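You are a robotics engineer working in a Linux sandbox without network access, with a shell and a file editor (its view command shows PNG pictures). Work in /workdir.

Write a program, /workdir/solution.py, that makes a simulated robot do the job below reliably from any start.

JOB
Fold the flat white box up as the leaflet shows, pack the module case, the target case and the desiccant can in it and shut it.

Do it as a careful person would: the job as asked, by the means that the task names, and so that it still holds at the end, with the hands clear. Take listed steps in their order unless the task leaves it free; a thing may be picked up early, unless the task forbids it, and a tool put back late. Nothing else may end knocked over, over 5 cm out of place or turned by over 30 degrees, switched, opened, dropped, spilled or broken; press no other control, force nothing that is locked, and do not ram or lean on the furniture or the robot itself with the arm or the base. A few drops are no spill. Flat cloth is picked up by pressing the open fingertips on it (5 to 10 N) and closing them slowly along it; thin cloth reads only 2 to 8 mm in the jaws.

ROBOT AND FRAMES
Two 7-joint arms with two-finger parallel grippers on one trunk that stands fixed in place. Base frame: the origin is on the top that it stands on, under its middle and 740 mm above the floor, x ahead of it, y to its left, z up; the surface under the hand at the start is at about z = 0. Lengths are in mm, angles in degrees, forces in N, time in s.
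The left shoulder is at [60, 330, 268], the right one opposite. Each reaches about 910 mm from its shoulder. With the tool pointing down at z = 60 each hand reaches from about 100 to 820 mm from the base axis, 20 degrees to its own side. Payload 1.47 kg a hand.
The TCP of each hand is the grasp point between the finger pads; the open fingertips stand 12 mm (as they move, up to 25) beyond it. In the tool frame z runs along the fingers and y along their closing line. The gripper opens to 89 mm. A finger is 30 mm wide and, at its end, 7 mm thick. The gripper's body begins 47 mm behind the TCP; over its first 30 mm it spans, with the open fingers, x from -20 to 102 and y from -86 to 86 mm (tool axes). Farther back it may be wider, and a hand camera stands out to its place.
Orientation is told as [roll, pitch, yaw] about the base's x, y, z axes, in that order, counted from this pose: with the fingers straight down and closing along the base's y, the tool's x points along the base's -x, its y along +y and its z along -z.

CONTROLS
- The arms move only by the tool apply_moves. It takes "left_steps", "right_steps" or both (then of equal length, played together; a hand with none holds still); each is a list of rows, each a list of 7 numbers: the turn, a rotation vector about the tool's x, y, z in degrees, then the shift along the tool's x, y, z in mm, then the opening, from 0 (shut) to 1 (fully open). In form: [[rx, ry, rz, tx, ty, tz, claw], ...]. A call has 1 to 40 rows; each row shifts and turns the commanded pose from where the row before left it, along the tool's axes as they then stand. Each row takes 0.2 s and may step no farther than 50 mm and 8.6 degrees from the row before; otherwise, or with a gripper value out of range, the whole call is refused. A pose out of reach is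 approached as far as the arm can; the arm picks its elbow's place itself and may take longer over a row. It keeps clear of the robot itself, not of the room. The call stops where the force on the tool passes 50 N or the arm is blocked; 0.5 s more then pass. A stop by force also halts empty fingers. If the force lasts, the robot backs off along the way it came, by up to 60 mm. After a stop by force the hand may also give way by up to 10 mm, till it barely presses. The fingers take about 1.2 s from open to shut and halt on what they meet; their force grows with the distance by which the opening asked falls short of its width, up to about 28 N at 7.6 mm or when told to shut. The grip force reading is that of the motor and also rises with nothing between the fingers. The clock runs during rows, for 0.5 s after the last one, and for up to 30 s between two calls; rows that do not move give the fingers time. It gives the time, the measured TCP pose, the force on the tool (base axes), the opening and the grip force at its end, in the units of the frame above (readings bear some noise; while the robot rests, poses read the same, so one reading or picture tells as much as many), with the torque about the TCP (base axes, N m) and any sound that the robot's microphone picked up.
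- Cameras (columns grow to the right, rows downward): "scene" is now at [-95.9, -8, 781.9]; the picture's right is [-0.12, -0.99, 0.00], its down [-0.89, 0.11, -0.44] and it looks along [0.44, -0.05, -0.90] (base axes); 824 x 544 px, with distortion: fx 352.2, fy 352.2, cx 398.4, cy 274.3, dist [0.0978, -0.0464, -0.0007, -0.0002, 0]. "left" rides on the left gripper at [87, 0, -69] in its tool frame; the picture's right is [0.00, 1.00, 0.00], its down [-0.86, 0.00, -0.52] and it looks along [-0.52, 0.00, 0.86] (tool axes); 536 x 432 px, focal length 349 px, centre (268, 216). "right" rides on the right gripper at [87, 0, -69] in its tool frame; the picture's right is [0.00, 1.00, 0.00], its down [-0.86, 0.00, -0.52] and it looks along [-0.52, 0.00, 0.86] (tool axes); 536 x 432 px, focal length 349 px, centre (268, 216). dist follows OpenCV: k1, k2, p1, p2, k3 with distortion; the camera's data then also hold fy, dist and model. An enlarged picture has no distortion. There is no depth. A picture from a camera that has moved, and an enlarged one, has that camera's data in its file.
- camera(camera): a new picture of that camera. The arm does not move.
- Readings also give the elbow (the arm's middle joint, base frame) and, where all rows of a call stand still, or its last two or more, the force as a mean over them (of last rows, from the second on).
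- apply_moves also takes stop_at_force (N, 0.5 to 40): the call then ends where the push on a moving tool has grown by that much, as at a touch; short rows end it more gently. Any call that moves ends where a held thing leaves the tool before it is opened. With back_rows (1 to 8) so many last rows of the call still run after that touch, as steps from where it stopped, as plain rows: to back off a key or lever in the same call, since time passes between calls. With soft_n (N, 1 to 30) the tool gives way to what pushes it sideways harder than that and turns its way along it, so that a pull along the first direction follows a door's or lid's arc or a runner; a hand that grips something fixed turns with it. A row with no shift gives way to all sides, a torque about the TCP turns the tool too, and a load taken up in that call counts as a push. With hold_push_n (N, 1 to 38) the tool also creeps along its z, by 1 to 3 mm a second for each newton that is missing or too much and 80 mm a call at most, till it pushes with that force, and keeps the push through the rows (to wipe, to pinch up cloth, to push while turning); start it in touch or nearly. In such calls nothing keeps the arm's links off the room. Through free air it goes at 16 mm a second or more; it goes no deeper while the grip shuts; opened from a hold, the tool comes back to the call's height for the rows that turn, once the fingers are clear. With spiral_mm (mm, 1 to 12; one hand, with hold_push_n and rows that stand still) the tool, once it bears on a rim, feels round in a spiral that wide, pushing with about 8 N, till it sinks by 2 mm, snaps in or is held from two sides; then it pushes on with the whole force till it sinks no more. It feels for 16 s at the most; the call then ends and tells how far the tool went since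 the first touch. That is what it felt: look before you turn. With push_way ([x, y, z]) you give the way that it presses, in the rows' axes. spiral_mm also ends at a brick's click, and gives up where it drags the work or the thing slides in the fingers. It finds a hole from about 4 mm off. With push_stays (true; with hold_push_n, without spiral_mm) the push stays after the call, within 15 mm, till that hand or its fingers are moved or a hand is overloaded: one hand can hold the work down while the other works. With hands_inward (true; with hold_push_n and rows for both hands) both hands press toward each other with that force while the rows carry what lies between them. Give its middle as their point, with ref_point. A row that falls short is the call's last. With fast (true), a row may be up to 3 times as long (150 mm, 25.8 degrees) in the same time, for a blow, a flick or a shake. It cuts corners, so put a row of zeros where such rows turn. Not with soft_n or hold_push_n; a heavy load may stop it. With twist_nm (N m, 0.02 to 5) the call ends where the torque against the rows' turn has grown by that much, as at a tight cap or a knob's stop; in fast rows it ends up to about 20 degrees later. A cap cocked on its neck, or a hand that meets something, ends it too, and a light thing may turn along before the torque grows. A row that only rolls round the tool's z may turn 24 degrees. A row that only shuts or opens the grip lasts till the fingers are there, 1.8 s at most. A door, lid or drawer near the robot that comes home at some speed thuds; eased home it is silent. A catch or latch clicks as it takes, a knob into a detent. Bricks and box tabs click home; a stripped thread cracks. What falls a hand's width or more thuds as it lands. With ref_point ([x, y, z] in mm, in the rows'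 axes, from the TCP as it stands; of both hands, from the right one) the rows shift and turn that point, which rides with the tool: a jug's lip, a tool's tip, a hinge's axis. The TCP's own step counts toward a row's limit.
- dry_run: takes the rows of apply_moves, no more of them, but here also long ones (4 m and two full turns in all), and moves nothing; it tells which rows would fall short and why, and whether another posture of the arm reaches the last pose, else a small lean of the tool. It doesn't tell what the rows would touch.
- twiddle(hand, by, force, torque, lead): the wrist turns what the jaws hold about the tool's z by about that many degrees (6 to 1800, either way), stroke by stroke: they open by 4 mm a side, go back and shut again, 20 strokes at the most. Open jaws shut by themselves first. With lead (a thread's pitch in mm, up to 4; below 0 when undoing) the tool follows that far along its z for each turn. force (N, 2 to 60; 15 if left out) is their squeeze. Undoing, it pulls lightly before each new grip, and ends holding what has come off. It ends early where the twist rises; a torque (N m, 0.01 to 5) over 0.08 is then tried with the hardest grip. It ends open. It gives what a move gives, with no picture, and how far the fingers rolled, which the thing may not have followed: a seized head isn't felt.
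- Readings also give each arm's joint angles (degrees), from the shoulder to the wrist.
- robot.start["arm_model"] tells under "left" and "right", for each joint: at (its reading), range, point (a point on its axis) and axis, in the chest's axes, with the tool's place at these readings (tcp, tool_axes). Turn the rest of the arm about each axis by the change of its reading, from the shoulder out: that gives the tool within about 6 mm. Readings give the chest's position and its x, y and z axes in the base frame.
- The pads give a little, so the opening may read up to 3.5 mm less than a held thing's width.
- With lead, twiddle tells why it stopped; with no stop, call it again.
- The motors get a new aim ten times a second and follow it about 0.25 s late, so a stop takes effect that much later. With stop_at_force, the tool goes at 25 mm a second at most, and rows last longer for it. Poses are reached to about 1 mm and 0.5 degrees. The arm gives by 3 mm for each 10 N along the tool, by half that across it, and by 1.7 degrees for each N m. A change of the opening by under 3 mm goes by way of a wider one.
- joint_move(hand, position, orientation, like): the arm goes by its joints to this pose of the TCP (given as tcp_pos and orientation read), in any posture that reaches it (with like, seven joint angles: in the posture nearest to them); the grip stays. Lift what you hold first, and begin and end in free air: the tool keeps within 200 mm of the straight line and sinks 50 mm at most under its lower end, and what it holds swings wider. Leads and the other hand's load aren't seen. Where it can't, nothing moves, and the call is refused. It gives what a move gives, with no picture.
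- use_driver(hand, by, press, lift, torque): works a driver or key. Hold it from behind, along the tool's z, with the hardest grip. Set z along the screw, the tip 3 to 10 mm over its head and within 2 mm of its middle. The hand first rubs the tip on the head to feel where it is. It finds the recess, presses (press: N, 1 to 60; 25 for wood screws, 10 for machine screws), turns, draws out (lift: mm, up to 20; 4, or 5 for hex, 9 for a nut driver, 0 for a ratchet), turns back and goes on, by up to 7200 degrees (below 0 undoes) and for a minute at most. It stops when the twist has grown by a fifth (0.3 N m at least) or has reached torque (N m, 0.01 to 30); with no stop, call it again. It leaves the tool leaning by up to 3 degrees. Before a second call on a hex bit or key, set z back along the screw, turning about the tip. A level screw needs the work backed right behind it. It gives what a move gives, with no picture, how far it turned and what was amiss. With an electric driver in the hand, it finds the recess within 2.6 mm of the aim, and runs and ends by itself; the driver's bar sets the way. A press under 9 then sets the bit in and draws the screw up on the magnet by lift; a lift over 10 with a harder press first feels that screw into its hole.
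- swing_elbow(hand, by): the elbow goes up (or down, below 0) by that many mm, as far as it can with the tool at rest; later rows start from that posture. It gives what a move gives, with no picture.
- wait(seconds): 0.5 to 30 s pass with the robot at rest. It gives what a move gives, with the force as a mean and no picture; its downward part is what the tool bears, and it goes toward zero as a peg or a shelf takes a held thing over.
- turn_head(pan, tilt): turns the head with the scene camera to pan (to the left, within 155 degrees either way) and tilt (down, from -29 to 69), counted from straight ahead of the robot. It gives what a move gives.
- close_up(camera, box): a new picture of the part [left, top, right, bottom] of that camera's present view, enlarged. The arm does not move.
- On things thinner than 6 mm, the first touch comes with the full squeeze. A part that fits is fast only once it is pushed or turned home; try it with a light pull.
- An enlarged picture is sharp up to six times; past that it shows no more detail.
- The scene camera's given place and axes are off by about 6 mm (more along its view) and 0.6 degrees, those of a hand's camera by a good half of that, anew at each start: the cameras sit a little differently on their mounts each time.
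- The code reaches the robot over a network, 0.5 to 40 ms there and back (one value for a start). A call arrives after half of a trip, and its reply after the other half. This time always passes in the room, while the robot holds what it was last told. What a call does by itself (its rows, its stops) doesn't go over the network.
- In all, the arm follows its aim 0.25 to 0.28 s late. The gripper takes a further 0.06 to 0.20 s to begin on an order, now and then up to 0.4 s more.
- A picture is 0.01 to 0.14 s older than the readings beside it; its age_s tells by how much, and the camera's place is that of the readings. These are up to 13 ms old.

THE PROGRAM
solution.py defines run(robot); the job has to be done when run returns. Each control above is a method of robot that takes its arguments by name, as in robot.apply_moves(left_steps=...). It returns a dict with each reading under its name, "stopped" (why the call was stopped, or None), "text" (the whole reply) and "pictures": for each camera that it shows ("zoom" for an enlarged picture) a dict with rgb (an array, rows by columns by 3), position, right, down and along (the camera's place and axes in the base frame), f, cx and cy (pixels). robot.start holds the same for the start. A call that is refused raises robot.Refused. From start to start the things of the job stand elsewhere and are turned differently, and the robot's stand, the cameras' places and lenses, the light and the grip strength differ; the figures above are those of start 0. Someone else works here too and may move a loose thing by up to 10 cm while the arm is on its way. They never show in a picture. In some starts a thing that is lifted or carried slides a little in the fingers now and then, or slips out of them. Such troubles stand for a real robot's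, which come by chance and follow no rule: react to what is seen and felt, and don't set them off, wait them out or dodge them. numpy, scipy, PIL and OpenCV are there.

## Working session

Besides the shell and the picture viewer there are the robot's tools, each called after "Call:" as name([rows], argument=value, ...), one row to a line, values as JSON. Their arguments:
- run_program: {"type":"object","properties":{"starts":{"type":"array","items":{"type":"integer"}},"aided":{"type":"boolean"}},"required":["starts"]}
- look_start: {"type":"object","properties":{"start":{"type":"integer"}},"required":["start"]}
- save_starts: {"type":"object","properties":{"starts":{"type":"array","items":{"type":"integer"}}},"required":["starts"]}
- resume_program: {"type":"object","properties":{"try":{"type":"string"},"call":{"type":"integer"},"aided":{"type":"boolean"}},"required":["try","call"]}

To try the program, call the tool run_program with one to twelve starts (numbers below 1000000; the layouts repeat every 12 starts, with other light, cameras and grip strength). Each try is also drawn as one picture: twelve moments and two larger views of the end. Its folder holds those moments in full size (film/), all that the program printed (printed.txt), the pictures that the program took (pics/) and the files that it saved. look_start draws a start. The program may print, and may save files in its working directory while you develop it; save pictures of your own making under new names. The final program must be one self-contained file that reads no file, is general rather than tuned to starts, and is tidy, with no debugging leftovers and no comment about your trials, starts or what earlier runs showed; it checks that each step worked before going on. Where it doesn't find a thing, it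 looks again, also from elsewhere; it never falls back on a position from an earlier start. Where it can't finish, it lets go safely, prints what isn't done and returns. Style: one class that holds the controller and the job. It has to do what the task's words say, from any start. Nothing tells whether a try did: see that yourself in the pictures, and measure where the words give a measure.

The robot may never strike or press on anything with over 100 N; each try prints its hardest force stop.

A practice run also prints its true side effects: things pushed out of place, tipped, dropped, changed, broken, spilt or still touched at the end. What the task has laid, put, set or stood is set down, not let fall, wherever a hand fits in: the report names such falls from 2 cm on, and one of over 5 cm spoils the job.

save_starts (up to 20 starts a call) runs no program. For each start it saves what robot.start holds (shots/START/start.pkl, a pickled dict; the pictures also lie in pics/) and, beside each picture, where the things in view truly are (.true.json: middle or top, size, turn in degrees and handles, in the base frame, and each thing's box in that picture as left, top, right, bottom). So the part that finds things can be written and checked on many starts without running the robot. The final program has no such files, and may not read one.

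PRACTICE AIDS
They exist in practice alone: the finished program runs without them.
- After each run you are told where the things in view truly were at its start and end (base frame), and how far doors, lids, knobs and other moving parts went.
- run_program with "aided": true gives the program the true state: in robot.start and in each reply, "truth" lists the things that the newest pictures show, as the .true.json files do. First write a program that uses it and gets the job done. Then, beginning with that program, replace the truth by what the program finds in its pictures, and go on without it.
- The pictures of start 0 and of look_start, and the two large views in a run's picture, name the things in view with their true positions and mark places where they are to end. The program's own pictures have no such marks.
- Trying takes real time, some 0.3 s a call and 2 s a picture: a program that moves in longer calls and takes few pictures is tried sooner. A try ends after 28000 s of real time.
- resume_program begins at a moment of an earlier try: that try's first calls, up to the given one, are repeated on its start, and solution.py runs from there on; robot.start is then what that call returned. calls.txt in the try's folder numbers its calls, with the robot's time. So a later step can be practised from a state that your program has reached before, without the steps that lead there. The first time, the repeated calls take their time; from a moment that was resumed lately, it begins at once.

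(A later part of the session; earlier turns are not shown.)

```bash
cd /workdir && cat p2_see.py p5_pack.py
```

```text
    # ---------------------------------------------------------------- seeing

    def snapshot(self, hand):
        """A picture from the hand's camera; "green" is above zero on the mat, "cut" on the card's brown edges."""
        picture = self.call("camera", camera=hand)["pictures"][hand]
        rgb = cv2.GaussianBlur(np.float32(picture["rgb"]), (0, 0), 0.7) + 4
        r, g, b = cv2.split(rgb)
        green = np.minimum.reduce([np.log(g * g / (r * b)) - 0.3, 2 * np.log(g / np.maximum(r, b)) - 0.16, g / 42 - 1])
        level = np.median(g[green > 0]) if (green > 0).mean() > 0.02 else 0.7 * np.median(g)
        cut = cv2.morphologyEx(np.log(r / b), cv2.MORPH_TOPHAT, np.ones((11, 11)))
        return dict(hand=hand, rgb=rgb, green=green, cut=cut, light=rgb.min(2) / level, eye=vec(*picture["position"]),
                    axes=np.column_stack([picture[key] for key in ("right", "down", "along")]),
                    f=picture["f"], centre=vec(picture["cx"], picture["cy"]) - 0.5)

    def look_from(self, x, y, z, yaw=180, lean=0, hand="right"):
        self.travel(hand, (vec(x, y, z), tool(yaw, lean), OPEN))
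        return self.snapshot(hand)

    def camera(self, view):
        mount = self.mount[view["hand"]]
        return (view["eye"] + self.bias[view["hand"]] + view["axes"] @ mount[:3],
                view["axes"] @ Rotation.from_rotvec(mount[3:], degrees=True).as_matrix())

    def project(self, view, points):
        eye, axes = self.camera(view)
        local = (points - eye) @ axes
        return view["centre"] + view["f"] * local[..., :2] / np.maximum(local[..., 2:], 1)

    def cast(self, view, pixels, z):
        """Where the rays through these pixels meet the level z."""
        eye, axes = self.camera(view)
        rays = raised((pixels - view["centre"]) / view["f"], 1) @ axes.T
        return eye[:2] + rays[:, :2] * ((z - eye[2]) / np.minimum(rays[:, 2], -0.01))[:, None]

    def sample(self, view, layer, points):
        """What a layer of the view holds at these points of the room; zero outside the picture."""
        pixels = np.array(self.project(view, points), np.float32, ndmin=3)
        return cv2.remap(view[layer], pixels, None, cv2.INTER_LINEAR).squeeze()

    def outline(self):
        """Points, normals and the height of those edges of the box that stand out against the mat by now."""
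        if self.tray:
            return *along_edges(*both(TRAY_EDGE)), RIM
        edges = [*both(LID_EDGE), *both(FRONT_EDGE) * self.flat_front, *[(SIDE_EDGE, s) for s in self.flat_sides]]
        return *along_edges(*edges), CARD

    def search_box(self, views):
        """Fits the outline where it has most card inside it and most mat outside, trying it either way round."""
        points, normals, z = self.outline()
        table = raised(TABLE[::2, ::2], z)
        mat = np.any([self.sample(view, "green", table) > 0 for view in views], axis=0)
        light = np.max([self.sample(view, "light", table) for view in views], axis=0)
        card = (light > (0.2 if self.tray else 0.9)) & ~mat

        def best_place(yaw):
            kernel = np.zeros((171, 171), np.float32)
            for out in (-20, -16, -12, -8, -4, 4, 8, 12, 16, 20):
                index = np.rint(placed(points + out * normals, (0, 0, yaw)) / (2 * CELL)).astype(int) + 85
                np.add.at(kernel, tuple(index.T), -np.sign(out))
            score = cv2.filter2D(np.float32(card) - mat, -1, kernel, borderType=cv2.BORDER_CONSTANT)
            return score.max(), *table.reshape(-1, 3)[score.argmax(), :2], yaw

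        ranges = [range(-60, 61, 4)] if self.tray else [range(-88, 92, 4), range(92, 272, 4)]
        fits = [self.fit_box(views, vec(*max(map(best_place, yaws))[1:])) for yaws in ranges]
        return max(fits, key=lambda fit: fit[1])

    def edge_pixels(self, view, pose, reach):
        """Which of the outline's points the view shows within this reach, at which pixels, and how high they lie.

        Of a wall that faces the camera it is the foot that stands out against the mat."""
        points, normals, z = self.outline()
        eye = (view["eye"][:2] - pose[:2]) @ turn("z", pose[2])[:2, :2]
        z = np.where(((eye - points) * normals).sum(1) > 0, CARD, z)
        steps = np.linspace(-reach, reach, 41)
        across = raised(placed(points[:, None] + steps[:, None] * normals[:, None], pose), z[:, None])
        card = 2 - np.tanh(8 * self.sample(view, "green", across)) if self.tray else self.sample(view, "light", across)
        inside, outside = (self.sample(view, "green", raised(placed(points + out * normals, pose), z)) > 0
                           for out in (-reach, reach + 3))
        seen = outside & ~inside & (card[:, 0] > 1.25 * card[:, -1])
        drop = card[:, :-2] - card[:, 2:]
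        weights = np.maximum(drop - 0.6 * drop.max(1, keepdims=True), 1e-9)
        out = (weights @ steps[1:-1] / weights.sum(1))[:, None]
        return seen, self.project(view, raised(placed(points + out * normals, pose), z))[seen], z[seen]

    def fit_box(self, views, pose, calibrate=False):
        """Fits the outline to the views, and with it the camera's seat on the hand if asked to.

        Gives the pose and the share of the outline that was seen to agree with it."""
        points, normals, _ = self.outline()
        hand = views[0]["hand"]

        def gaps(values):
            if calibrate:
                self.mount[hand] = values[3:].copy()
            corners, ways = placed(points, values[:3]), placed(normals, (0, 0, values[2]))
            return np.concatenate([((self.cast(view, pixels, z) - corners[seen]) * ways[seen]).sum(1)
                                   for view, (seen, pixels, z) in zip(views, found)]
                                  + [(values[:3] - pose) / 100, self.mount[hand] / (4, 4, 4, 0.4, 0.4, 0.4)])

        values = np.r_[pose, self.mount[hand] if calibrate else ()]
        for reach in (14, 8, 5, 4):
            found = [self.edge_pixels(view, values[:3], reach) for view in views]
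            values = least_squares(gaps, values, loss="soft_l1", f_scale=reach / 10).x
        seen = np.concatenate([np.flatnonzero(each[0]) for each in found])
        return values[:3], len(set(seen[np.abs(gaps(values)[:len(seen)]) < 2])) / len(points)

    def above_box(self, ahead, aside):
        """A place for a look, so far from the middle of the box, that is clear of the mast and the leaflet."""
        return np.clip(placed((0, 0 if self.tray else 60), self.box) + (ahead, aside), (230, -130), (330, 160))

    def locate(self):
        """Finds the box anew, from above where it last was or else from elsewhere, and gives that view."""
        if self.box[1] > 60:
            self.give_way()
        for elsewhere in SURVEY[:3]:
            spot = self.above_box(55, 0)
            views = [self.look_from(*spot, 300)]
            pose, share = self.search_box(views)
            self.note(f"located {pose} {share:.2f}")
            if share < 0.55:
                self.give_way()
                pose, share = self.search_box(views + [self.look_from(*elsewhere)])
                self.note(f"located again {pose} {share:.2f}")
            if share > 0.4:
                self.box = pose
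                if np.linalg.norm(self.above_box(55, 0) - spot) < 30:
                    return views[0]
            self.give_way()
        raise Failure("the box was not found")

    def calibrate(self, hand, views):
        """Finds how the hand's camera sits from these and more views of the blank, and gives the blank's pose."""
        for ahead, aside, yaw in ((20, 60, 270), (55, 40, 180), (55, -90, 180), (20, -70, 100)):
            views.append(self.look_from(*self.above_box(ahead, aside), 210, yaw, hand=hand))
        pose, share = self.fit_box(views, self.box, calibrate=True)
        self.note(f"calibrated {hand} {pose} {share:.2f} {self.mount[hand]}")
        if share < 0.6 or np.abs(self.mount[hand]).max() > 20:
            self.mount[hand] = np.zeros(6)
            raise Failure(f"the {hand} camera's views of the blank do not agree")
        return pose

    def check_in_place(self):
        """Makes sure that no camera sees the mat where the box is meant to be."""
        points, normals, z = self.outline()
        inside = raised(placed(points - 5 * normals, self.box), z)
        for hand in HANDS:
            if self.mount[hand].any() and (self.sample(self.snapshot(hand), "green", inside) > 0).sum() > 8:
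                raise Failure("the box has shifted")

    def shows_mat(self, view, start, end):
        """Whether the view has the mat behind this line of the box's frame."""
        points = np.linspace(start, end, 15) @ self.axes.T + (*self.box[:2], 0)
        return np.mean(self.sample(view, "green", points) > 0) > 0.6

    def spot(self, view, name, floor=0.0):
        """The (x, y, yaw) of the thing, if the view shows all of its label or lid."""
        height, face = floor + THINGS[name]["size"][2], THINGS[name]["face"]
        r, g, b = cv2.split(view["rgb"])
        can = name == "desiccant can"
        mask = (r > 1.45 * g) & (g > b) if can else (view["light"] > 0.85) & (b < 1.15 * r) & (view["green"] < 0)
        for contour in cv2.findContours(np.uint8(mask), cv2.RETR_LIST, cv2.CHAIN_APPROX_NONE)[0]:
            if cv2.contourArea(contour, oriented=True) > -100:
                continue
            points = np.float32(self.cast(view, contour[:, 0], height))
            middle, size, yaw = cv2.minAreaRect(points)
            if not np.allclose(sorted(size, reverse=True), face, rtol=0.05, atol=2.5):
                continue
            pose = vec(*middle, yaw + 90 * (size[0] < size[1]))
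            corners = placed(rectangle(face[0] + 7, face[1] + 7), pose)
            border = raised(np.linspace(corners, np.roll(corners, 1, axis=0), 8), height)
            red, _, blue = np.median(self.sample(view, "rgb", border), axis=(0, 1))
            dark = np.median(self.sample(view, "light", border)) < 0.5
            filled = cv2.contourArea(cv2.convexHull(points)) / np.prod(size)
            if 0.74 < filled < 0.87 if can else filled > 0.92 and (dark if name == "module case" else blue > 1.25 * red):
                return pose
        return None

    def spot_in(self, views, name):
        """The thing's pose in the nearest of the views that show it."""
        found = [(view, self.spot(view, name)) for view in views]
        found = [(np.linalg.norm(pose[:2] - view["eye"][:2]), *pose) for view, pose in found if pose is not None]
        return vec(*min(found)[1:]) if found else None

    def footprint(self, name, margin=0.0):
        length, width, _ = THINGS[name]["size"]
        return covered(placed(rectangle(length + 2 * margin, width + 2 * margin), self.things[name]))

    def chart(self, views):
        """Notes which cells of the table are taken by the leaflet and by whatever else has to stay as it is."""
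        mat, thin = np.zeros((2, *TABLE.shape[:2]), bool)
        for view in views:
            dark = view["light"] < 0.72 * cv2.morphologyEx(view["light"], cv2.MORPH_CLOSE, np.ones((9, 9)))
            amid_mat = cv2.blur(np.float32(view["green"] > 0), (21, 21)) > 0.7
            view["thin"] = cv2.dilate(np.float32(dark & amid_mat), None)
            mat |= self.sample(view, "green", raised(TABLE, 0)) > 0.05
            thin |= self.sample(view, "thin", raised(TABLE, 1)) > 0.5
        x, y = TABLE.transpose(2, 0, 1)
        mat = ndimage.binary_opening(mat, iterations=2)
        self.wall = x[mat.sum(1) > 0.3 * mat.sum(1).max()].max() + 2 * CELL
        half = np.array(FRONT_EDGE + SIDE_EDGE + LID_EDGE)
        blank = distance_to(covered(placed(np.vstack([half, half[::-1] * (-1, 1)]), self.box))) < 12
        loose = np.any([blank] + [self.footprint(name, 20) for name in self.things], axis=0)
        self.taken = (thin | ~mat) & ~loose & (x > 150) & ((y < 300) | (x > 330))
        on_mat = covered(cv2.convexHull(np.float32(TABLE[mat]))[:, 0])
        self.leaflet = distance_to(distance_to(distance_to(self.taken & on_mat) < -50) < 60)

    def room(self, but=None):
        """For each cell of the table, how far it is from all that lies there but the box and this thing."""
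        return distance_to(np.any([self.taken] + [self.footprint(n) for n in self.things if n != but], axis=0))

    def survey(self):
        """Looks the table over for the blank, the three things and the free room."""
        for hand, place, axes in (("left", ASIDE, tool(PARK["left"][1])), ("right", (400, -380, 340), tool(180))):
            self.move(hand, self.shifted(hand, UP * max(0, 330 - self.aim[hand][0][2]))[:2] + (0.0,))
            self.jump(hand, vec(*place), axes)
        views = [self.look_from(*spot) for spot in SURVEY[4::-1]]
        self.box, _ = self.search_box(views)
        self.box = self.calibrate("right", views)
        for spot in SURVEY[5:]:
            if any(self.spot_in(views, name) is None for name in THINGS):
                views.append(self.look_from(*spot))
        self.things = {name: self.spot_in(views, name) for name in THINGS}
        for name, pose in self.things.items():
            if pose is None:
                raise Failure(f"the {name} was not found")
        self.chart(views)

    # ---------------------------------------------------------------- the things

    def find(self, name):
        """Looks for the thing where it last was, and then all over the table."""
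        base = self.shoulder("right")[:2]
        out = self.things[name][:2] - base + (30, 0)
        above = base + out * np.clip(np.linalg.norm(out), 290, 450) / np.linalg.norm(out)
        for spot in [(*above, 300, 180 + heading(out) / 2)] + SURVEY[1:] + SURVEY[:1]:
            pose = self.spot(self.look_from(*spot), name)
            if pose is not None:
                self.things[name] = pose
                return
            self.give_way()
        raise Failure(f"the {name} was not found")

    def grasp(self, name, yaw, lean, lift=0.0):
        """The waypoint with the open fingers round the thing, or so far above it; lean is toward the camera."""
        axes, width = turn("z", yaw) @ tool(0, -lean), THINGS[name]["size"][1]
        tips = vec(*self.things[name][:2], 5.5 + 13.5 * abs(unit(lean)[1]) + lift)
        return tips - tip_length(width) * axes[:, 2], axes, width + 22

    def approach(self, name):
        """The yaw and the lean at which the hand has the most room to take the thing."""
        room, choices = self.room(but=name), []
        for spin, lean in product(range(0, 360, 15 if name == "desiccant can" else 180), (0, 10, -10, -20, -30)):
            yaw = self.things[name][2] + spin
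            place, axes, width = waypoint = self.grasp(name, yaw, lean)
            fingers = placed(rectangle(2 * HALF_FINGER, width + 2 * BAR), (*self.things[name][:2], yaw))
            housing = place + np.array([(-55, 0, -100), (0, -70, -50), (0, 70, -50)]) @ axes.T
            gap = min(self.margin("right", waypoint)[0], room[cells(fingers)].min() + 20,
                      min(self.leaflet[cells(housing[:, :2])]) + 15, 2 * self.off_wall(waypoint), 25)
            choices.append((gap - (0.1 * lean if lean >= 0 else 5 - 0.2 * lean), spin, lean))
        self.note(f"approach {name} {self.things[name]} {np.array(max(choices))}")
        return max(choices)[1:]

    def draw_out(self, name):
        """Hooks the leaning fingers behind a thing that lies too near the wall to be taken, and draws it forward."""
        hand, pose, (length, width, height) = "right", self.things[name], THINGS[name]["size"]
        away = turn("z", np.clip(pose[2] % 180 - 90, -45, 45) * (length > width))
        axes = away @ tool(90, -35)
        edge = vec(*pose[:2], height + 14) + away[:, 0] * width / 2 - tip_length(0) * axes[:, 2]
        self.travel(hand, (edge - 5 * away[:, 0], axes, 0.0), 120)
        if self.feel(hand, (edge + 26 * away[:, 0], axes, 0.0)):
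            self.note("wall", hand)
            self.move(hand, self.shifted(hand, -1.5 * away[:, 0]))
        self.feel(hand, self.shifted(hand, -26 * UP), force=3)
        self.note("hooked", hand)
        self.feel(hand, self.shifted(hand, UP - 60 * away[:, 0]), force=15, step=5)
        self.move(hand, self.shifted(hand, -40 * axes[:, 2] + 15 * away[:, 0]))

    def pick(self, name):
        """Takes the thing, after a last look from close above it, and gives the hand's yaw and lean."""
        hand = "right"
        for looks in range(5):
            spin, lean = self.approach(name)
            yaw = self.things[name][2] + spin
            if self.off_wall(self.grasp(name, yaw, lean)) < 0:
                self.draw_out(name)
            else:
                self.travel(hand, self.grasp(name, yaw, lean, 60), 120)
                pose = self.spot(self.snapshot(hand), name)
                pose = self.things[name] if pose is None and looks else pose
                if pose is not None and np.linalg.norm(pose[:2] - self.things[name][:2]) < 20:
                    if name != "desiccant can":
                        yaw += (pose[2] - yaw + 90) % 180 - 90
                    self.things[name] = pose
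                    self.move(hand, self.grasp(name, yaw, lean, 45), step=12)
                    if not self.feel(hand, self.grasp(name, yaw, lean), force=4, step=4):
                        self.pinch(hand, THINGS[name]["size"][1] - 1, "the " + name, 4)
                        self.load = name, pose, yaw, lean
                        return yaw, lean
            self.find(name)
        raise Failure(f"the {name} could not be taken")

    def off_centre(self, name, lift):
        """How far (x, y) a case that is held over the tray sits off the fingers' middle, by where its end shows."""
        length, width, _ = THINGS[name]["size"]
        way, steps = -unit(self.things[name][2]), np.arange(-22, 80)
        points = raised(self.things[name][:2] + steps[:, None] * way, lift)
        red, _, blue = self.sample(self.snapshot("right"), "rgb", points).T + 1
        pale = np.log(red * red / blue)
        ends = steps[:-4][pale[4:] - pale[:-4] > 0.8]
        self.note(f"ends {ends}")
        return way * np.clip(ends[-1] - length / 2, -length / 2, length / 2) if len(ends) and length > width else 0

    def set_down(self, name, yaw, lean, floor=0.0):
        """Lowers the thing till it stands at its place, and lets go."""
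        hand = "right"
        self.move(hand, self.grasp(name, yaw, lean, floor + 12)[:2] + (0.0,), step=8, laden=True)
        self.feel(hand, self.grasp(name, yaw, lean, floor - 5)[:2] + (0.0,))
        self.note("set", hand)
        self.load = None
        self.grip(hand, THINGS[name]["size"][1] + 9)
        self.move(hand, self.shifted(hand, 55 * UP))

    def free_place(self, points, wish, room, allowed=True):
        """The place nearest to the wish at which a thing with this outline has room."""
        places = TABLE[::2, ::2][np.broadcast_to(allowed, TABLE.shape[:2])[::2, ::2]]
        places = places[np.linalg.norm(places - wish, axis=1) < 400]
        lack = np.maximum(0, -room[cells(places[:, None] + points)].min(1))
        return places[np.argmin(np.linalg.norm(places - wish, axis=1) + 20 * lack)]

    def set_aside(self, name):
        """Moves the thing to a free place that is out of the way and easy to reach."""
        yaw, lean = self.pick(name)
        pose, (length, width, _) = self.things[name], THINGS[name]["size"]
        base = self.shoulder("right")[:2]
        handy = (np.linalg.norm(TABLE - base, axis=2) > 275) & (TABLE[..., 0] > 200) & (self.leaflet > 90)
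        corners = placed(rectangle(length, width), (0, 0, pose[2]))
        points = np.linspace(corners, np.roll(corners, 1, axis=0), 5).reshape(-1, 2)
        room = np.minimum(self.room(but=name) - 22, self.work_room() - 20)
        place = self.free_place(points, base + 300 * unit(heading(pose[:2] - base)), room, handy)
        swing = heading(place - base) - heading(pose[:2] - base)
        self.things[name], yaw = vec(*place, pose[2] + swing), yaw + swing
        self.note(f"aside {place}")
        goal = self.grasp(name, yaw, lean, 33)[:2] + (0.0,)
        self.travel("right", goal, goal[0][2], laden=True)
        self.set_down(name, yaw, lean)

    def work_room(self):
        """For each cell of the table, how far it is from the room that the folding takes."""
        return distance_to(covered(placed(rectangle(290, 510) + (0, 65), self.work)))

    def clear_space(self):
        """Chooses the work place and takes the things to be packed out of it."""
        points = np.vstack([along_edges(*both(FRONT_EDGE + SIDE_EDGE + LID_EDGE))[0][::4],
                            [(150, 0), (132, -110), (132, 110), (-15, -184), (5, -184), (25, -184), (42, -184)]])
        self.work = vec(*self.free_place(points, WORK, distance_to(self.taken) - 5), 0)
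        self.note(f"work {self.work}")
        for name in THINGS:
            if self.work_room()[self.footprint(name)].min() < 5:
                self.set_aside(name)

    def packed(self, view, name):
        """Whether the view shows the thing lying on the tray's floor, clear of the ways of the wings and the flap."""
        pose = self.spot(view, name, CARD)
        if pose is None:
            return False
        self.things[name] = pose
        corners = (placed(rectangle(*THINGS[name]["size"][:2]), pose) - self.box[:2]) @ self.axes[:2, :2]
        self.note(f"{name} at {corners.mean(0)} {pose[2]:.0f}")
        return np.all(np.abs(corners - (0, 6)) < (78, 71))

    def put_in(self, name):
        hand, base = "right", self.shoulder("right")[:2]

        def bring(place, turned, lift):
            self.things[name] = vec(*place, turned)
            goal = self.grasp(name, turned, lean, lift)[:2] + (0.0,)
            self.travel(hand, goal, goal[0][2], laden=True)

        self.placed.discard(name)
        if self.approach(name)[1] < 0:
            self.set_aside(name)
        yaw, lean = self.pick(name)
        square, home = self.box[2] + 90, placed(THINGS[name]["home"], self.box)
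        if np.linalg.norm(self.things[name][:2] - self.box[:2]) > 170:
            bring(base + 290 * unit(heading(self.things[name][:2] - base)), yaw, 33)
            bring(placed((36, -170), self.box), square, 33)
        bring(home, square, 57)
        self.check_in_place()
        bring(home - self.off_centre(name, 57), square, 57)
        self.set_down(name, square, lean, CARD)
        self.placed.add(name)

    def pack(self):
        for _ in range(len(THINGS) + 3):
            view = self.slide_tray(*PACKING)
            missing = [name for name in THINGS if not (self.packed(view, name) and name in self.placed)]
            if not missing:
                return
            self.put_in(missing[0])
        raise Failure(f"the {missing[0]} does not lie in the tray")
```

```bash
cd /workdir && cat p3_fold.py p4_rest.py
```

```text
    # ---------------------------------------------------------------- the box's frame

    @property
    def axes(self):
        return turn("z", self.box[2])

    def at(self, a, b, z, axes, width=0.0, point=(0.0, 0.0)):
        """The waypoint that puts this point of the fingertips' plane at (a, b, z) of the box."""
        place = vec(a, b, z) - axes @ vec(*point, tip_length(width))
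        return vec(*self.box[:2], 0) + self.axes @ place, self.axes @ axes, width

    def where(self, hand):
        """Where the middle between the fingertips is now, in the box's frame."""
        place, axes = self.pose(hand)
        return (place + axes[:, 2] * tip_length(self.state[hand + "_width"]) - vec(*self.box[:2], 0)) @ self.axes

    def pin(self, hand, a, b, axes, push, height=85.0, brace=0.0):
        """Holds the box's floor down with shut fingers."""
        self.travel(hand, self.at(a, b, height - 30, axes), height)
        self.check_in_place()
        self.move(hand, self.at(a, b, CARD + 12, axes), step=15)
        self.move(hand, self.at(a, b, CARD, axes), step=3)
        self.press(hand, push, brace)
        self.check_in_place()

    def press(self, hand, push, brace=0.0):
        """Strains the arm, by and by, till it pushes down with this force and sideways with this share of it."""
        self.holder, self.strain = hand, (push, brace)
        gain, last = vec(0.25, 0.25, 0.22), 0
        seen = []
        for _ in range(14):
            excess = self.force(hand) - push * (UP - brace)
            seen.append(round(self.force(hand)[2]))
            if -3 < excess[2] < 6 and np.abs(excess[:2]).max() < 4:
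                break
            gain, last = np.where(excess * last < -9, gain / 2, gain), excess
            self.move_both({hand: [self.shifted(hand, np.clip(gain * excess, -2.3, 2.3))] * 3}, 1.2)
        self.note(f"pin {_} {seen}", hand)
        if self.force(hand)[2] < 0.7 * push:
            raise Failure("the box could not be held down")

    def dwell(self, seconds):
        """Gives a bent crease the time to take a set."""
        if self.call("wait", seconds=seconds)["stopped"]:
            raise Failure("a hand was pushed too hard")

    def unpin(self, hand):
        self.holder = None
        place, (_, axes, width) = self.pose(hand)[0], self.aim[hand]
        self.move(hand, (place, axes, width), (place + 12 * UP, axes, width), step=6)
        self.settle(hand)

    # ---------------------------------------------------------------- folding flat panels

    def edge_spot(self, crease, outward, yaw):
        """A function (out, z) that gives the waypoint with a finger's back that far out from the crease."""
        def spot(out, z):
            return self.at(*(crease + (out + PLATE) * outward), z, tool(yaw))
        return spot

    def resistance(self, hand, spot):
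        """How hard the hand is pushed away from the crease."""
        return self.force(hand) @ (spot(1, 0)[0] - spot(0, 0)[0])

    def meet_edge(self, hand, spot, reach, push):
        """Slides a finger over the mat till it presses on a panel's edge with this force.

        Gives how far out the finger is then aimed and how far the arm gives for each newton, or None if the finger
        slipped over the edge."""
        self.move(hand, spot(reach + 5, 20), spot(reach + 5, 6), step=8)
        self.move(hand, spot(reach + 5, 0), step=3)
        out = reach - 1
        for _ in range(8):
            self.move(hand, *[self.aim[hand]] * 2, *[spot(out, 0)] * 3, step=1, hold_push_n=2.5)
            (place, axes), aim, force = self.pose(hand), self.aim[hand], self.resistance(hand, spot)
            given = np.linalg.norm((place - aim[0] + tip_length(0) * (axes - aim[1])[:, 2])[:2])
            give = np.clip(given / max(force, 1), 0.25, 0.8)
            self.note(f"squeeze {out - reach:.1f} {given:.1f} {force:.1f}", hand, self.holder)
            if self.where(hand)[2] > 1.7 and force < 0.3 * push:
                break
            out -= np.clip(give * (push - force), -5, 5)
            if abs(push - force) < 2.5:
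                return out, give
        return None

    def lift_panel(self, hand, spot, path):
        """Takes a flat panel up by friction on its edge, through these (out, z, push), as far as that holds."""
        reach, _, push = path[0]
        self.travel(hand, spot(reach + 5, 20), 75)
        touch = self.meet_edge(hand, spot, reach, push)
        if touch:
            out, give = touch
            self.move(hand, *[spot(out + x - reach + give * (push - force), z) for x, z, force in path], step=3)
            self.note("lifted", hand, self.holder)
        self.move(hand, spot(reach + 8, 0.9 * reach), step=8)
        self.settle(hand)
        self.note("rest", hand)

    @staticmethod
    def on_panel(angle, reach, margin=8.0):
        """Where the fingertip has to be (out from the crease, up from it) for its back to bend a panel so far."""
        along, normal = unit(angle), unit(angle - 90)
        step = vec(BAR - PLATE, -BAR_START)
        if angle < 90:
            place = reach * along + step - (0, margin)
        else:
            place = (reach - margin) * along + step + normal * max(0.0, -normal @ step)
        return place + normal * (CARD / 2 - vec(3.0, 1.5))

    def push_over(self, hand, spot, top, seconds):
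        """Bends a wall that stands off the table on to this angle for a while, and tells whether it was felt."""
        self.move(hand, spot(WALL + 8, 20), spot(WALL + 6, 1.5), step=10)
        arc = [self.on_panel(angle, WALL) for angle in np.linspace(20, top, 9)]
        arc = [spot(out, max(1.0, z + CARD / 2)) for out, z in arc]
        self.move(hand, *arc, step=4)
        self.note("bent", *HANDS)
        felt = np.linalg.norm(self.force(hand)) > 3
        if felt:
            self.dwell(seconds)
        self.move(hand, *arc[:2:-1], step=6)
        self.note("after", hand)
        return felt

    # ---------------------------------------------------------------- the sides and their ears

    def stance(self, sides):
        """Chooses which of the sides to raise, the hands' roles and their places, for the most room all round."""
        room, choices = self.room(), []
        for side, (hand, holder), b in product(sides, (HANDS, HANDS[::-1]), (-58, -30, 0, 30, 58)):
            for yaw in (90, 270):
                spot = self.edge_spot(vec(side * SIDE, b), vec(side, 0), yaw)
                ends = [self.margin(hand, spot(out, 35)) for out in (-20, WALL + 7)]
                lifter = np.vstack([body for _, body in ends])
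                gap = min(ends[0][0], ends[1][0], 3 * room[cells(spot(WALL + 7 + BAR, 0)[0][:2])] + 15)
                for pin_yaw, lean in product((0, 90, 180, 270), (-20, -10, 0, 10, 20)) if gap > -20 else ():
                    pin = -64 * side, b, tool(pin_yaw, -5 * side, lean)
                    margin, body = self.margin(holder, self.at(*pin[:2], 35, pin[2]))
                    score = min(gap, margin, cdist(body, lifter).min() - 110, 30) - 0.2 * abs(lean) - 0.02 * abs(b)
                    choices.append((score, side, hand, spot, holder, pin, (yaw, pin_yaw, lean, b, gap, margin)))
        if not choices:
            raise Failure("there is no room to get at the sides")
        best = max(choices, key=lambda choice: choice[0])
        self.note(f"stance {best[0]:.0f} side {best[1]} lifter {best[2]} {np.array(best[6])}")
        return best[1:6]

    def margin(self, hand, waypoint):
        """How much room the arm has to spare at this waypoint, and points along it."""
        place, axes, _ = waypoint
        elbow, body = self.body(hand, waypoint)
        wrist = place - WRIST * axes[:, 2] - self.shoulder(hand)
        from_stop = 180 - abs(self.bearing(hand, waypoint)[0] - heading(wrist) - 180)
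        lens = place + axes @ (102, 0, -62)
        return min(440 - elbow[1], np.hypot(*wrist[:2]) - 220, cdist(body, MAST).min() - 75, 2 * from_stop - 15,
                   self.leaflet[cells(lens[:2])] + 0.4 * lens[2]), body

    def raise_side(self, sides):
        side, hand, spot, holder, pin = self.stance(sides)
        height = 45 if len(self.flat_sides) == 2 else 75
        for each in HANDS[::-1]:
            self.park(each)
        if spot(0, 0)[0][0] < self.box[0]:
            self.travel(hand, spot(WALL + 7, 35), height)
        self.pin(holder, *pin, 29, height, 0.2 * side * self.axes[:, 0])
        for _ in range(TRIES):
            if side in self.flat_sides:
                self.lift_panel(hand, spot, SIDE_LIFT)
            if self.push_over(hand, spot, 141, 10):
                break
        else:
            raise Failure("a side would not come up")
        self.flat_sides = [each for each in self.flat_sides if each != side]
        self.unpin(holder)
        for each in sorted(HANDS, key=lambda h: -self.aim[h][0][0]):
            self.park(each, height if each == holder else 75)

    def plan_slide(self, wrist):
        """Poses that lead the blank to the work place past all else, with room for the wrist over this point of it."""
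        places = np.reshape(np.meshgrid(np.arange(80, 330, 10), np.arange(-200, 300, 10)), (2, -1)).T
        points = along_edges(*both(FRONT_EDGE + SIDE_EDGE + LID_EDGE))[0][::2]
        points[:, 0] = np.clip(points[:, 0], *[side * (130 if side in self.flat_sides else 100) for side in (-1, 1)])
        sheet = np.reshape(np.meshgrid(np.arange(-100, 101, 25), np.arange(-150, 301, 25)), (2, -1)).T
        room, feet = self.room(), [(0, 0)] + [self.shoulder(hand)[:2] for hand in HANDS]
        foot_room = cdist(TABLE.reshape(-1, 2), feet).min(1).reshape(room.shape)
        yaw = (self.box[2] + 90) % 360 - 90
        yaws = np.linspace(yaw, 0, int(max(abs(yaw) / 5, np.linalg.norm(self.box[:2] - self.work[:2]) / 15)) + 3)
        hops, cost, back = cdist(places, places) ** 2, np.sum((places - self.box[:2]) ** 2, axis=1), []
        for yaw in yaws[1:-1]:
            under, hold = cells(places[:, None] + placed(points, (0, 0, yaw))), places + placed(wrist, (0, 0, yaw))
            off_mast, _, off_base = cdist(feet, hold)
            lacks = [14 - room[under].min(1), 105 - off_mast, 85 - hold[:, 0], 250 - off_base]
            overlap = np.maximum(0, 55 - foot_room[cells(places[:, None] + placed(sheet, (0, 0, yaw)))]).sum(1)
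            options = cost + 100 * np.sum(np.maximum(0, lacks) ** 2, axis=0) + 10 * overlap + hops
            back.append(options.argmin(1))
            cost = options.min(1)
        index, path = cdist(places, [self.work[:2]]).argmin(), [self.work[:2]]
        for choice in back[::-1]:
            index = choice[index]
            path.append(places[index])
        path = np.array(path + [self.box[:2]])[::-1]
        path[1:-1] = (path[:-2] + 2 * path[1:-1] + path[2:]) / 4
        return np.column_stack([path, yaws])

    def carry(self):
        """Takes the blank by a standing side and brings it toward the work place, as far as one grip allows."""
        hand = "right"
        side = max({1, -1} - set(self.flat_sides), key=lambda s: s * self.axes[0, 0])
        a, b, lean = side * (SIDE + 2.5), 40, 10 * side
        path = self.plan_slide((a + 4.7 * lean, b))
        path, yaw = (path, 270) if path[0, 2] < 110 else (path[path[:, 2] > 15], 90)
        axes, lifted = tool(yaw, lean), turn("x", 2) @ tool(yaw, lean)
        self.travel(hand, self.at(a + 3 * side, b, 52, axes, 40))
        self.check_in_place()
        if self.feel(hand, self.at(a, b, 18, axes, 40), force=5, step=5):
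            raise Failure("the fingers did not go over the side")
        self.move(hand, self.at(a, b, 14, axes))
        self.pinch(hand, CARD, "the side")
        self.move(hand, self.at(a, b, 31, lifted), step=6)
        waypoints = []
        for self.box in path:
            waypoints.append(self.at(a, b, 31, lifted))
        for leg in np.array_split(np.arange(len(path)), len(path) // 10 + 1):
            self.move(hand, *[waypoints[k] for k in leg], step=10, angle=3, laden=True)
            self.settle(hand)
            self.note("carried", hand)
        self.move(hand, self.at(a, b, 14, axes), step=6)
        self.grip(hand, 30)
        self.move(hand, self.shifted(hand, 50 * UP))

    def pinch(self, hand, thickness, what, within=3.0):
        """Shuts the fingers and makes sure that they hold something of this thickness."""
        self.grip(hand, 0)
        self.note("pinched " + what, hand)
        if not max(1.0, thickness - within) < self.state[hand + "_width"] < thickness + within:
            raise Failure(f"{what} is not between the fingers")

    def astray(self):
        return np.linalg.norm(self.box[:2] - self.work[:2]) > 8 or abs(heading(self.axes[:, 0])) > 3

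    def bring_in(self):
        """Sees to it that the blank lies square at the work place, and gives a view of it there."""
        for _ in range(5):
            view = self.locate()
            if not self.astray():
                return view
            self.carry()
        raise Failure("the blank could not be brought to the work place")

    def side_stands(self, view, side):
        a, z = WALL * unit(58) + (SIDE, CARD / 2)
        return self.shows_mat(view, (side * a, -60, z), (side * a, 60, z))

    def match_hands(self):
        """Has the left hand look at the blank too, so that both hands agree on where it is."""
        for hand in HANDS[::-1]:
            self.park(hand)
        shift = placed((0, 60), self.box) - placed((0, 60), self.calibrate("left", []))
        if np.linalg.norm(shift) > 7:
            self.mount["left"] = np.zeros(6)
            raise Failure("the hands do not agree on where the blank is")
        self.bias["left"][:2] += shift
        self.settle("left")

    def fold_sides(self):
        if len(self.flat_sides) == 2:
            self.raise_side(self.flat_sides)
        for _ in range(4):
            view = self.bring_in()
            if not self.mount["left"].any():
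                self.match_hands()
            low = self.flat_sides or [side for side in (1, -1) if not self.side_stands(view, side)]
            if not low:
                return
            self.raise_side(low)
        raise Failure("the sides do not stay up")

    def ear_angle(self, view, side, end):
        """How far the ear is folded in, by where its cut edge shows; 0 if that is not seen."""
        angles = np.arange(0, 130, 2)
        cos, sin = unit(angles[:, None])
        out, up = np.array([(10, 15, 20, 25, 30, 35, 40), (37, 37, 37, 37, 35.5, 33.5, 31)])
        a, z = np.tensordot(np.column_stack([unit(80), unit(170)]), np.broadcast_arrays(up, out * sin), 1)
        points = np.dstack([side * (a + SIDE), end * (EAR + out * cos), z + CARD / 2])
        scores = self.sample(view, "cut", points @ self.axes.T + (*self.box[:2], 0)).mean(1)
        self.note(f"angle {angles[scores.argmax()]} {scores.max():.2f} {np.median(scores):.2f}")
        return angles[scores.argmax()] if scores.max() > 0.06 else 0

    def fold_ear(self, hand, side, end):
        """Sweeps an ear round with the fingertip ahead and rising, as it jams if it is tipped onto the floor."""
        path = []
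        for angle, lean in np.linspace((-30, 9), (146, 0), 10):
            along, normal = vec(-side, end) * unit(90 - angle), vec(side, end) * unit(angle)
            near = tool(180 + 45 * end, np.interp(angle, (-30, 30, 60), (0, -6, 0)), -lean * end)
            axes = tool(180 + 80 * end, *4 * normal) if side > 0 else near
            reach = max(np.array([(HALF_FINGER, PLATE), (8, BAR)]) @ np.abs(normal @ axes[:2, :2]))
            place = vec(side * (SIDE + 2), end * EAR) + 32 * along + (reach + CARD / 2 - 1) * normal
            path.append(self.at(*place, np.interp(angle, (0, 80, 146), (9, 21, 17)), axes))
        self.travel(hand, path[0], 76)
        if not self.move_both({hand: path}, 5, stop_at_force=7):
            self.note("ear", *HANDS)
            self.dwell(5)
            self.move(hand, *path[:3:-1], step=8)

    def fold_ears(self, end):
        """Folds both ears in at the back (end 1) or at the front (end -1)."""
        hand, holder = HANDS[::end]
        self.hold_blank(holder, 16)
        unfolded = (-1, 1)
        for _ in range(3):
            for side in unfolded:
                self.fold_ear(hand, side, end)
            view = self.look_from(*placed((50, 95 * end), self.box), 190, hand=hand)
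            pose, share = self.fit_box([view], self.box)
            self.note(f"refit {pose - self.box} {share:.2f}")
            if share < 0.15:
                raise Failure("the box has shifted")
            self.box = pose
            unfolded = [side for side in (-1, 1) if self.ear_angle(view, side, end) < 65]
            if not unfolded:
                return
        raise Failure("the ears do not stay in")

    def hold_blank(self, hand, push):
        """Has this hand hold the blank down from its own end, while the other one waits."""
        end = 1 if hand == "left" else -1
        if self.holder == hand:
            return self.press(hand, push)
        if self.holder:
            self.unpin(self.holder)
        elif self.astray():
            self.bring_in()
        self.park(HANDS[::end][1], 80)
        self.pin(hand, self.off_middle(), 25 * end, tool(180, 0, 19 * end), push)

    # ---------------------------------------------------------------- the front wall

    def crease_roll(self):
        """Bends the inner wall up over the front wall's top crease, as a handle to raise the front wall by."""
        hand, spot = "right", self.edge_spot(vec(self.off_middle(), -END - WALL), vec(0, -1), 180)
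        for _ in range(TRIES):
            self.hold_blank("left", 26)
            self.lift_panel(hand, spot, ROLL_LIFT)
            self.travel(hand, spot(50, 4), 0)
            self.move(hand, *[spot(*point) for point in ROLL_PUSH], step=3)
            self.note("low", hand)
            if self.resistance(hand, spot) > 2:
                self.flat_front = False
                self.dwell(4)
                return self.move(hand, spot(25, 20), spot(30, 60), step=10)
        raise Failure("the inner wall did not bend")

    def off_middle(self):
        """How far from its middle the front wall is worked on, for the right wrist to keep clear of its base."""
        return np.clip(255 - self.box[0], 0, 25)

    def lift_front(self):
        """Takes the inner wall between the fingers and draws the front wall up by it."""
        hand = "right"

        def held(angle, slip=0.0, width=0.0):
            lean = angle / 4.5
            b, z = vec(-END, CARD / 2) + WALL * unit(180 - angle) + (16 + slip - angle / 50) * unit(90 - lean)
            return self.at(0, b, z, tool(180, 0, lean), width)

        self.hold_blank("left", 26)
        self.travel(hand, self.at(0, -121, 56, tool(180), 50), 0)
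        self.move(hand, held(0, width=50), step=10)
        self.grip(hand, 5)
        self.pinch(hand, CARD + 1, "the inner wall", 4)
        self.move(hand, *map(held, (20, 40, 60, 72)), step=4, angle=2)
        for slip in range(0, 10, 2):
            self.move(hand, held(76, slip), step=1)
            self.note("raise", hand, "left")
            if self.force(hand)[2] < 0:
                break
        if self.state[hand + "_width"] < 1:
            raise Failure("the inner wall slipped from the fingers")
        self.dwell(2)
        self.move(hand, held(60, slip - 1), held(48, slip - 1), step=6)
        self.note("eased", hand, "left")
        self.grip(hand, 50)
        self.move(hand, self.at(0, -100, 76, tool(180), 50), step=10)
        self.note("raised")

    def raise_front(self):
        """Pushes the front wall upright, so that it springs back no farther than halfway."""
        hand, spot = "right", self.edge_spot(vec(0, -END), vec(0, -1), 180)
        self.hold_blank("left", 26)
        self.travel(hand, spot(WALL + 12, 70), 0)
        if not self.push_over(hand, spot, 96, 5):
            raise Failure("the front wall would not come up")
        self.park(hand, 0)
        self.check_in_place()

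    def astride(self, far, near):
        """The waypoint that puts the fingertips' outer edges at these two (a, z) over the back ears."""
        span, (a, z) = vec(*far) - near, (vec(*far) + near) / 2
        return self.at(a, EAR + 5, z, tool(270, -heading(span)), min(OPEN, np.linalg.norm(span) - 2 * PLATE))

    def hold_sides(self):
        """Presses both back ears down, one after the other, which draws the sides upright."""
        hand = "left"
        self.travel(hand, self.astride((55, 56), (-46, 62)))
        self.move(hand, self.astride((55, 40), (-46, 46)), step=5)
        self.move(hand, self.astride((47, 30.2), (-53.7, 41)), step=2)
        self.note("first", hand)
        self.move(hand, self.astride((47, 30.2), (-53.7, 39)), self.astride((47, 30.2), (-46, 30.5)), step=0.8)
        self.note("second", hand)
        self.move(hand, *[self.aim[hand]] * 3, hold_push_n=5, push_stays=True)
        self.note("held", hand)
        if self.where(hand)[2] < 22:
            raise Failure("the fingers missed the back ears")

    def outer_pad(self, b, z, lean, width):
        """The waypoint with the tip of the front-side finger's pad at (b, z), the wrist leaning to the front."""
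        return self.at(self.off_middle(), b, z, tool(180, 0, -lean), width, (0, width / 2))

    def roll_in(self):
        """Rolls the inner wall over the front ears and ends with both walls between the fingers."""
        hand, outer = "right", self.outer_pad
        self.travel(hand, outer(-150, 50, 8, 33))
        self.unpin("left")
        self.hold_sides()
        self.move(hand, outer(-128, 47, 20, 33), step=8, angle=4)
        self.move(hand, outer(-117, 45, 25, 33), outer(-97, 30, 25, 33), outer(-85, 31, 25, 33),
                  outer(-84, 29, 12, 31), outer(-83, 26, 0, 28), step=3, angle=2.5)
        self.note("rolling", hand)
        self.move(hand, outer(-83, 20, 0, 23), outer(-83, 15, 0, 19), outer(-83, 7, 0, 22), step=1.5)
        self.pinch(hand, 20, "the rolled wall", 12)

    def lock_front(self):
        """Rolls the inner wall in and draws it on till its tabs drop into their slots."""
        hand = "right"
        self.raise_front()
        self.roll_in()
        self.grip("left", 50)
        self.unpin("left")
        self.pin("left", self.off_middle(), 25, tool(180, 0, 20), 30)
        for _ in range(9):
            self.move(hand, self.shifted(hand, self.axes @ vec(0, -3, 0.7)), step=1)
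            if self.state[hand + "_width"] < 11:
                break
        self.note(f"pull {_}", hand)
        self.move(hand, self.pose(hand) + (0.0,), step=4)
        self.grip(hand, 30)
        self.dwell(1.5)
        self.move(hand, self.shifted(hand, 50 * UP))
        self.unpin("left")
        self.park("left")
        if not self.shows_mat(self.locate(), (-50, -END - 9, RIM), (50, -END - 9, RIM)):
            raise Failure("the front wall did not lock")
        self.tray = True

    # ---------------------------------------------------------------- the lid

    def hold_front(self, x, y, z=26.0):
        """Takes the tray by its front wall, down to this height, slides it square to (x, y) and keeps hold of it."""
        hand = "right"
        self.travel(hand, self.at(0, -EAR, 55, tool(180), 30), 80)
        self.check_in_place()
        if self.feel(hand, self.at(0, -EAR, z, tool(180), 30), force=5, step=5):
            raise Failure("the fingers did not go over the front wall")
        self.pinch(hand, 3 * CARD, "the front wall")
        self.box = vec(x, y, 0)
        self.move(hand, self.at(0, -EAR, z + 0.5, tool(180)), step=8, angle=3)
        self.note("slid", hand)

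    def let_go(self):
        self.grip("right", 30)
        self.move("right", self.shifted("right", 45 * UP))

    def slide_tray(self, x, y):
        """Sees to it that the tray stands square at (x, y), and gives a view of it there."""
        for _ in range(4):
            if np.linalg.norm(self.box[:2] - (x, y)) > 12 or abs(heading(self.axes[:, 0])) > 4:
                self.hold_front(x, y)
                self.let_go()
            view = self.locate()
            if np.linalg.norm(self.box[:2] - (x, y)) <= 12 and abs(heading(self.axes[:, 0])) <= 4:
                return view
        raise Failure("the tray could not be slid into place")

    def crease_back(self):
        """Tips the tray up over its back crease while the lid lies on the table."""
        hand = "right"

        def tipped(angle):
            place = vec(0, END, CARD / 2) + turn("x", -angle) @ vec(0, -EAR - END, 6)
            return self.at(*place, tool(180, 0, angle + min(3, angle / 3)))

        self.hold_front(*self.work[:2] + LID_SHIFT, 8)
        self.move(hand, *map(tipped, (3, 6, 10, 14, 18, 22, 26, 32, 40, 46, 52, 58)), step=7, angle=3)
        self.note("tipped", hand)
        self.dwell(4)
        self.move(hand, *map(tipped, range(54, -1, -6)), step=12, angle=4)
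        self.note("back", hand)
        if self.state[hand + "_width"] < 2 * CARD:
            raise Failure("the tray slipped from the fingers")
        self.let_go()

    def fetch_lid(self, overbend=False):
        """Hooks the rear finger behind the leaning lid and draws it upright."""
        hand = "left"

        def pad(angle, out, rise):
            b, z = LID_TOP * unit(angle) + (END + out, rise)
            return self.at(45, b, z, tool(180), 50, (0, -25))

        if not self.holder:
            self.slide_tray(*self.work[:2] + LID_SHIFT)
            self.pin("right", 0, -12, tool(180, 0, -12), 28)
        self.press("right", 28)
        self.travel(hand, pad(22, 8, -15), 190)
        self.move(hand, *[pad(angle, 2, -15) for angle in range(25, 90, 8)], step=14)
        if overbend:
            self.move(hand, pad(98, 2, -15), step=10)
            self.dwell(4)
            self.move(hand, pad(89, 2, -15), step=10)
        self.note("fetched", hand)

    def behind_lid(self, a, z, width=50.0):
        return self.at(a, LID_PLANE + 1.5, z, tool(180), width, (0, -width / 2))

    def bend_wing(self, side):
        """Pinches a flat wing and turns it in."""
        hand = "left"

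        def held(angle, width=0.0):
            spin = turn("z", -side * angle)
            return self.at(*(vec(side * WING, LID_PLANE, 160) + spin @ vec(23 * side, 0, 0)), spin @ tool(180), width)

        self.fetch_lid(overbend=side > 0)
        beside = [self.behind_lid(side * a, z) for a, z in ((68, 207), (82, 185), (92, 160), (105.5, 160))]
        self.move(hand, *beside, step=12)
        self.move(hand, held(0, 6), step=4)
        self.pinch(hand, CARD, "the wing")
        self.move(hand, *map(held, np.linspace(14, 100, 7)), angle=6)
        self.note("twist", hand)
        self.flat_wings.remove(side)
        self.dwell(4)
        self.move(hand, held(85), held(65), angle=6)
        self.grip(hand, 25)
        self.move(hand, self.shifted(hand, 50 * UP))

    def fold_wing(self, side):
        """Doubles a wing right over onto the lid, so that it springs back to a little more than square."""
        hand = "left"

        def astride(rear, front, z):
            span = vec(*front) - (rear, 0)
            width = np.linalg.norm(span)
            axes = tool(180 + side * (90 - heading(span)))
            return self.at(side * (WING + rear), LID_PLANE + 1.5, z, axes, width, (-side * HALF_FINGER, -width / 2))

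        if side in self.flat_wings:
            self.bend_wing(side)
        self.fetch_lid()
        self.move(hand, astride(-22, (20, 38), 207), step=12)
        self.move(hand, astride(-12, (28, 35), 190), astride(-10, (30, 32), 160), step=6)
        for rear, front in (-10, (23, 16)), (-12, (5, 16)), (-17, (-7, 20)), (-21, (-18, 17)):
            self.move(hand, astride(rear, front, 160), step=2, angle=4)
            self.note("round", hand)
        if side * self.force(hand) @ self.axes[:, 0] < 1.5:
            raise Failure("the wing slipped past the finger")
        self.move(hand, astride(-24, (-24, 10), 160), step=1.5)
        self.note("round", hand)
        self.pinch(hand, 2 * CARD + 1, "the doubled wing")
        self.dwell(4)
        self.move(hand, astride(-16, (-14, 50), 160), step=3)
        self.move(hand, astride(-26, (-26, 50), 207), astride(-26, (-26, 50), 235), step=10)
        self.park(hand, 250)
        self.unpin("right")

    def bend_flap(self):
        hand = "left"

        def held(wall, lid, lean, width=0.0):
            b, z = vec(END, CARD / 2) + WALL * unit(wall) + LID * unit(wall + lid) + 6 * unit(90 + lean)
            return self.at(30, b, z, tool(180, 0, -lean), width, (0, min(0, (CARD - width) / 2)))

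        self.fetch_lid()
        self.move(hand, self.behind_lid(30, 207), self.behind_lid(30, 199), step=12)
        self.move(hand, held(83, 7, 0, 6), step=4)
        self.pinch(hand, CARD, "the flap")
        self.move(hand, held(69, 7, 10), held(55, 7, 21), held(41, 7, 32), held(28, 5, 44), step=10)
        self.note("flap", hand)
        self.dwell(4)
        if self.state[hand + "_width"] < 1:
            raise Failure("the flap slipped from the fingers")
        self.move(hand, held(40, 3, 17), step=10)
        self.grip(hand, 40)
        self.move(hand, self.shifted(hand, -45 * self.aim[hand][1][:, 2]))
        self.park(hand, 200)
        self.unpin("right")
```

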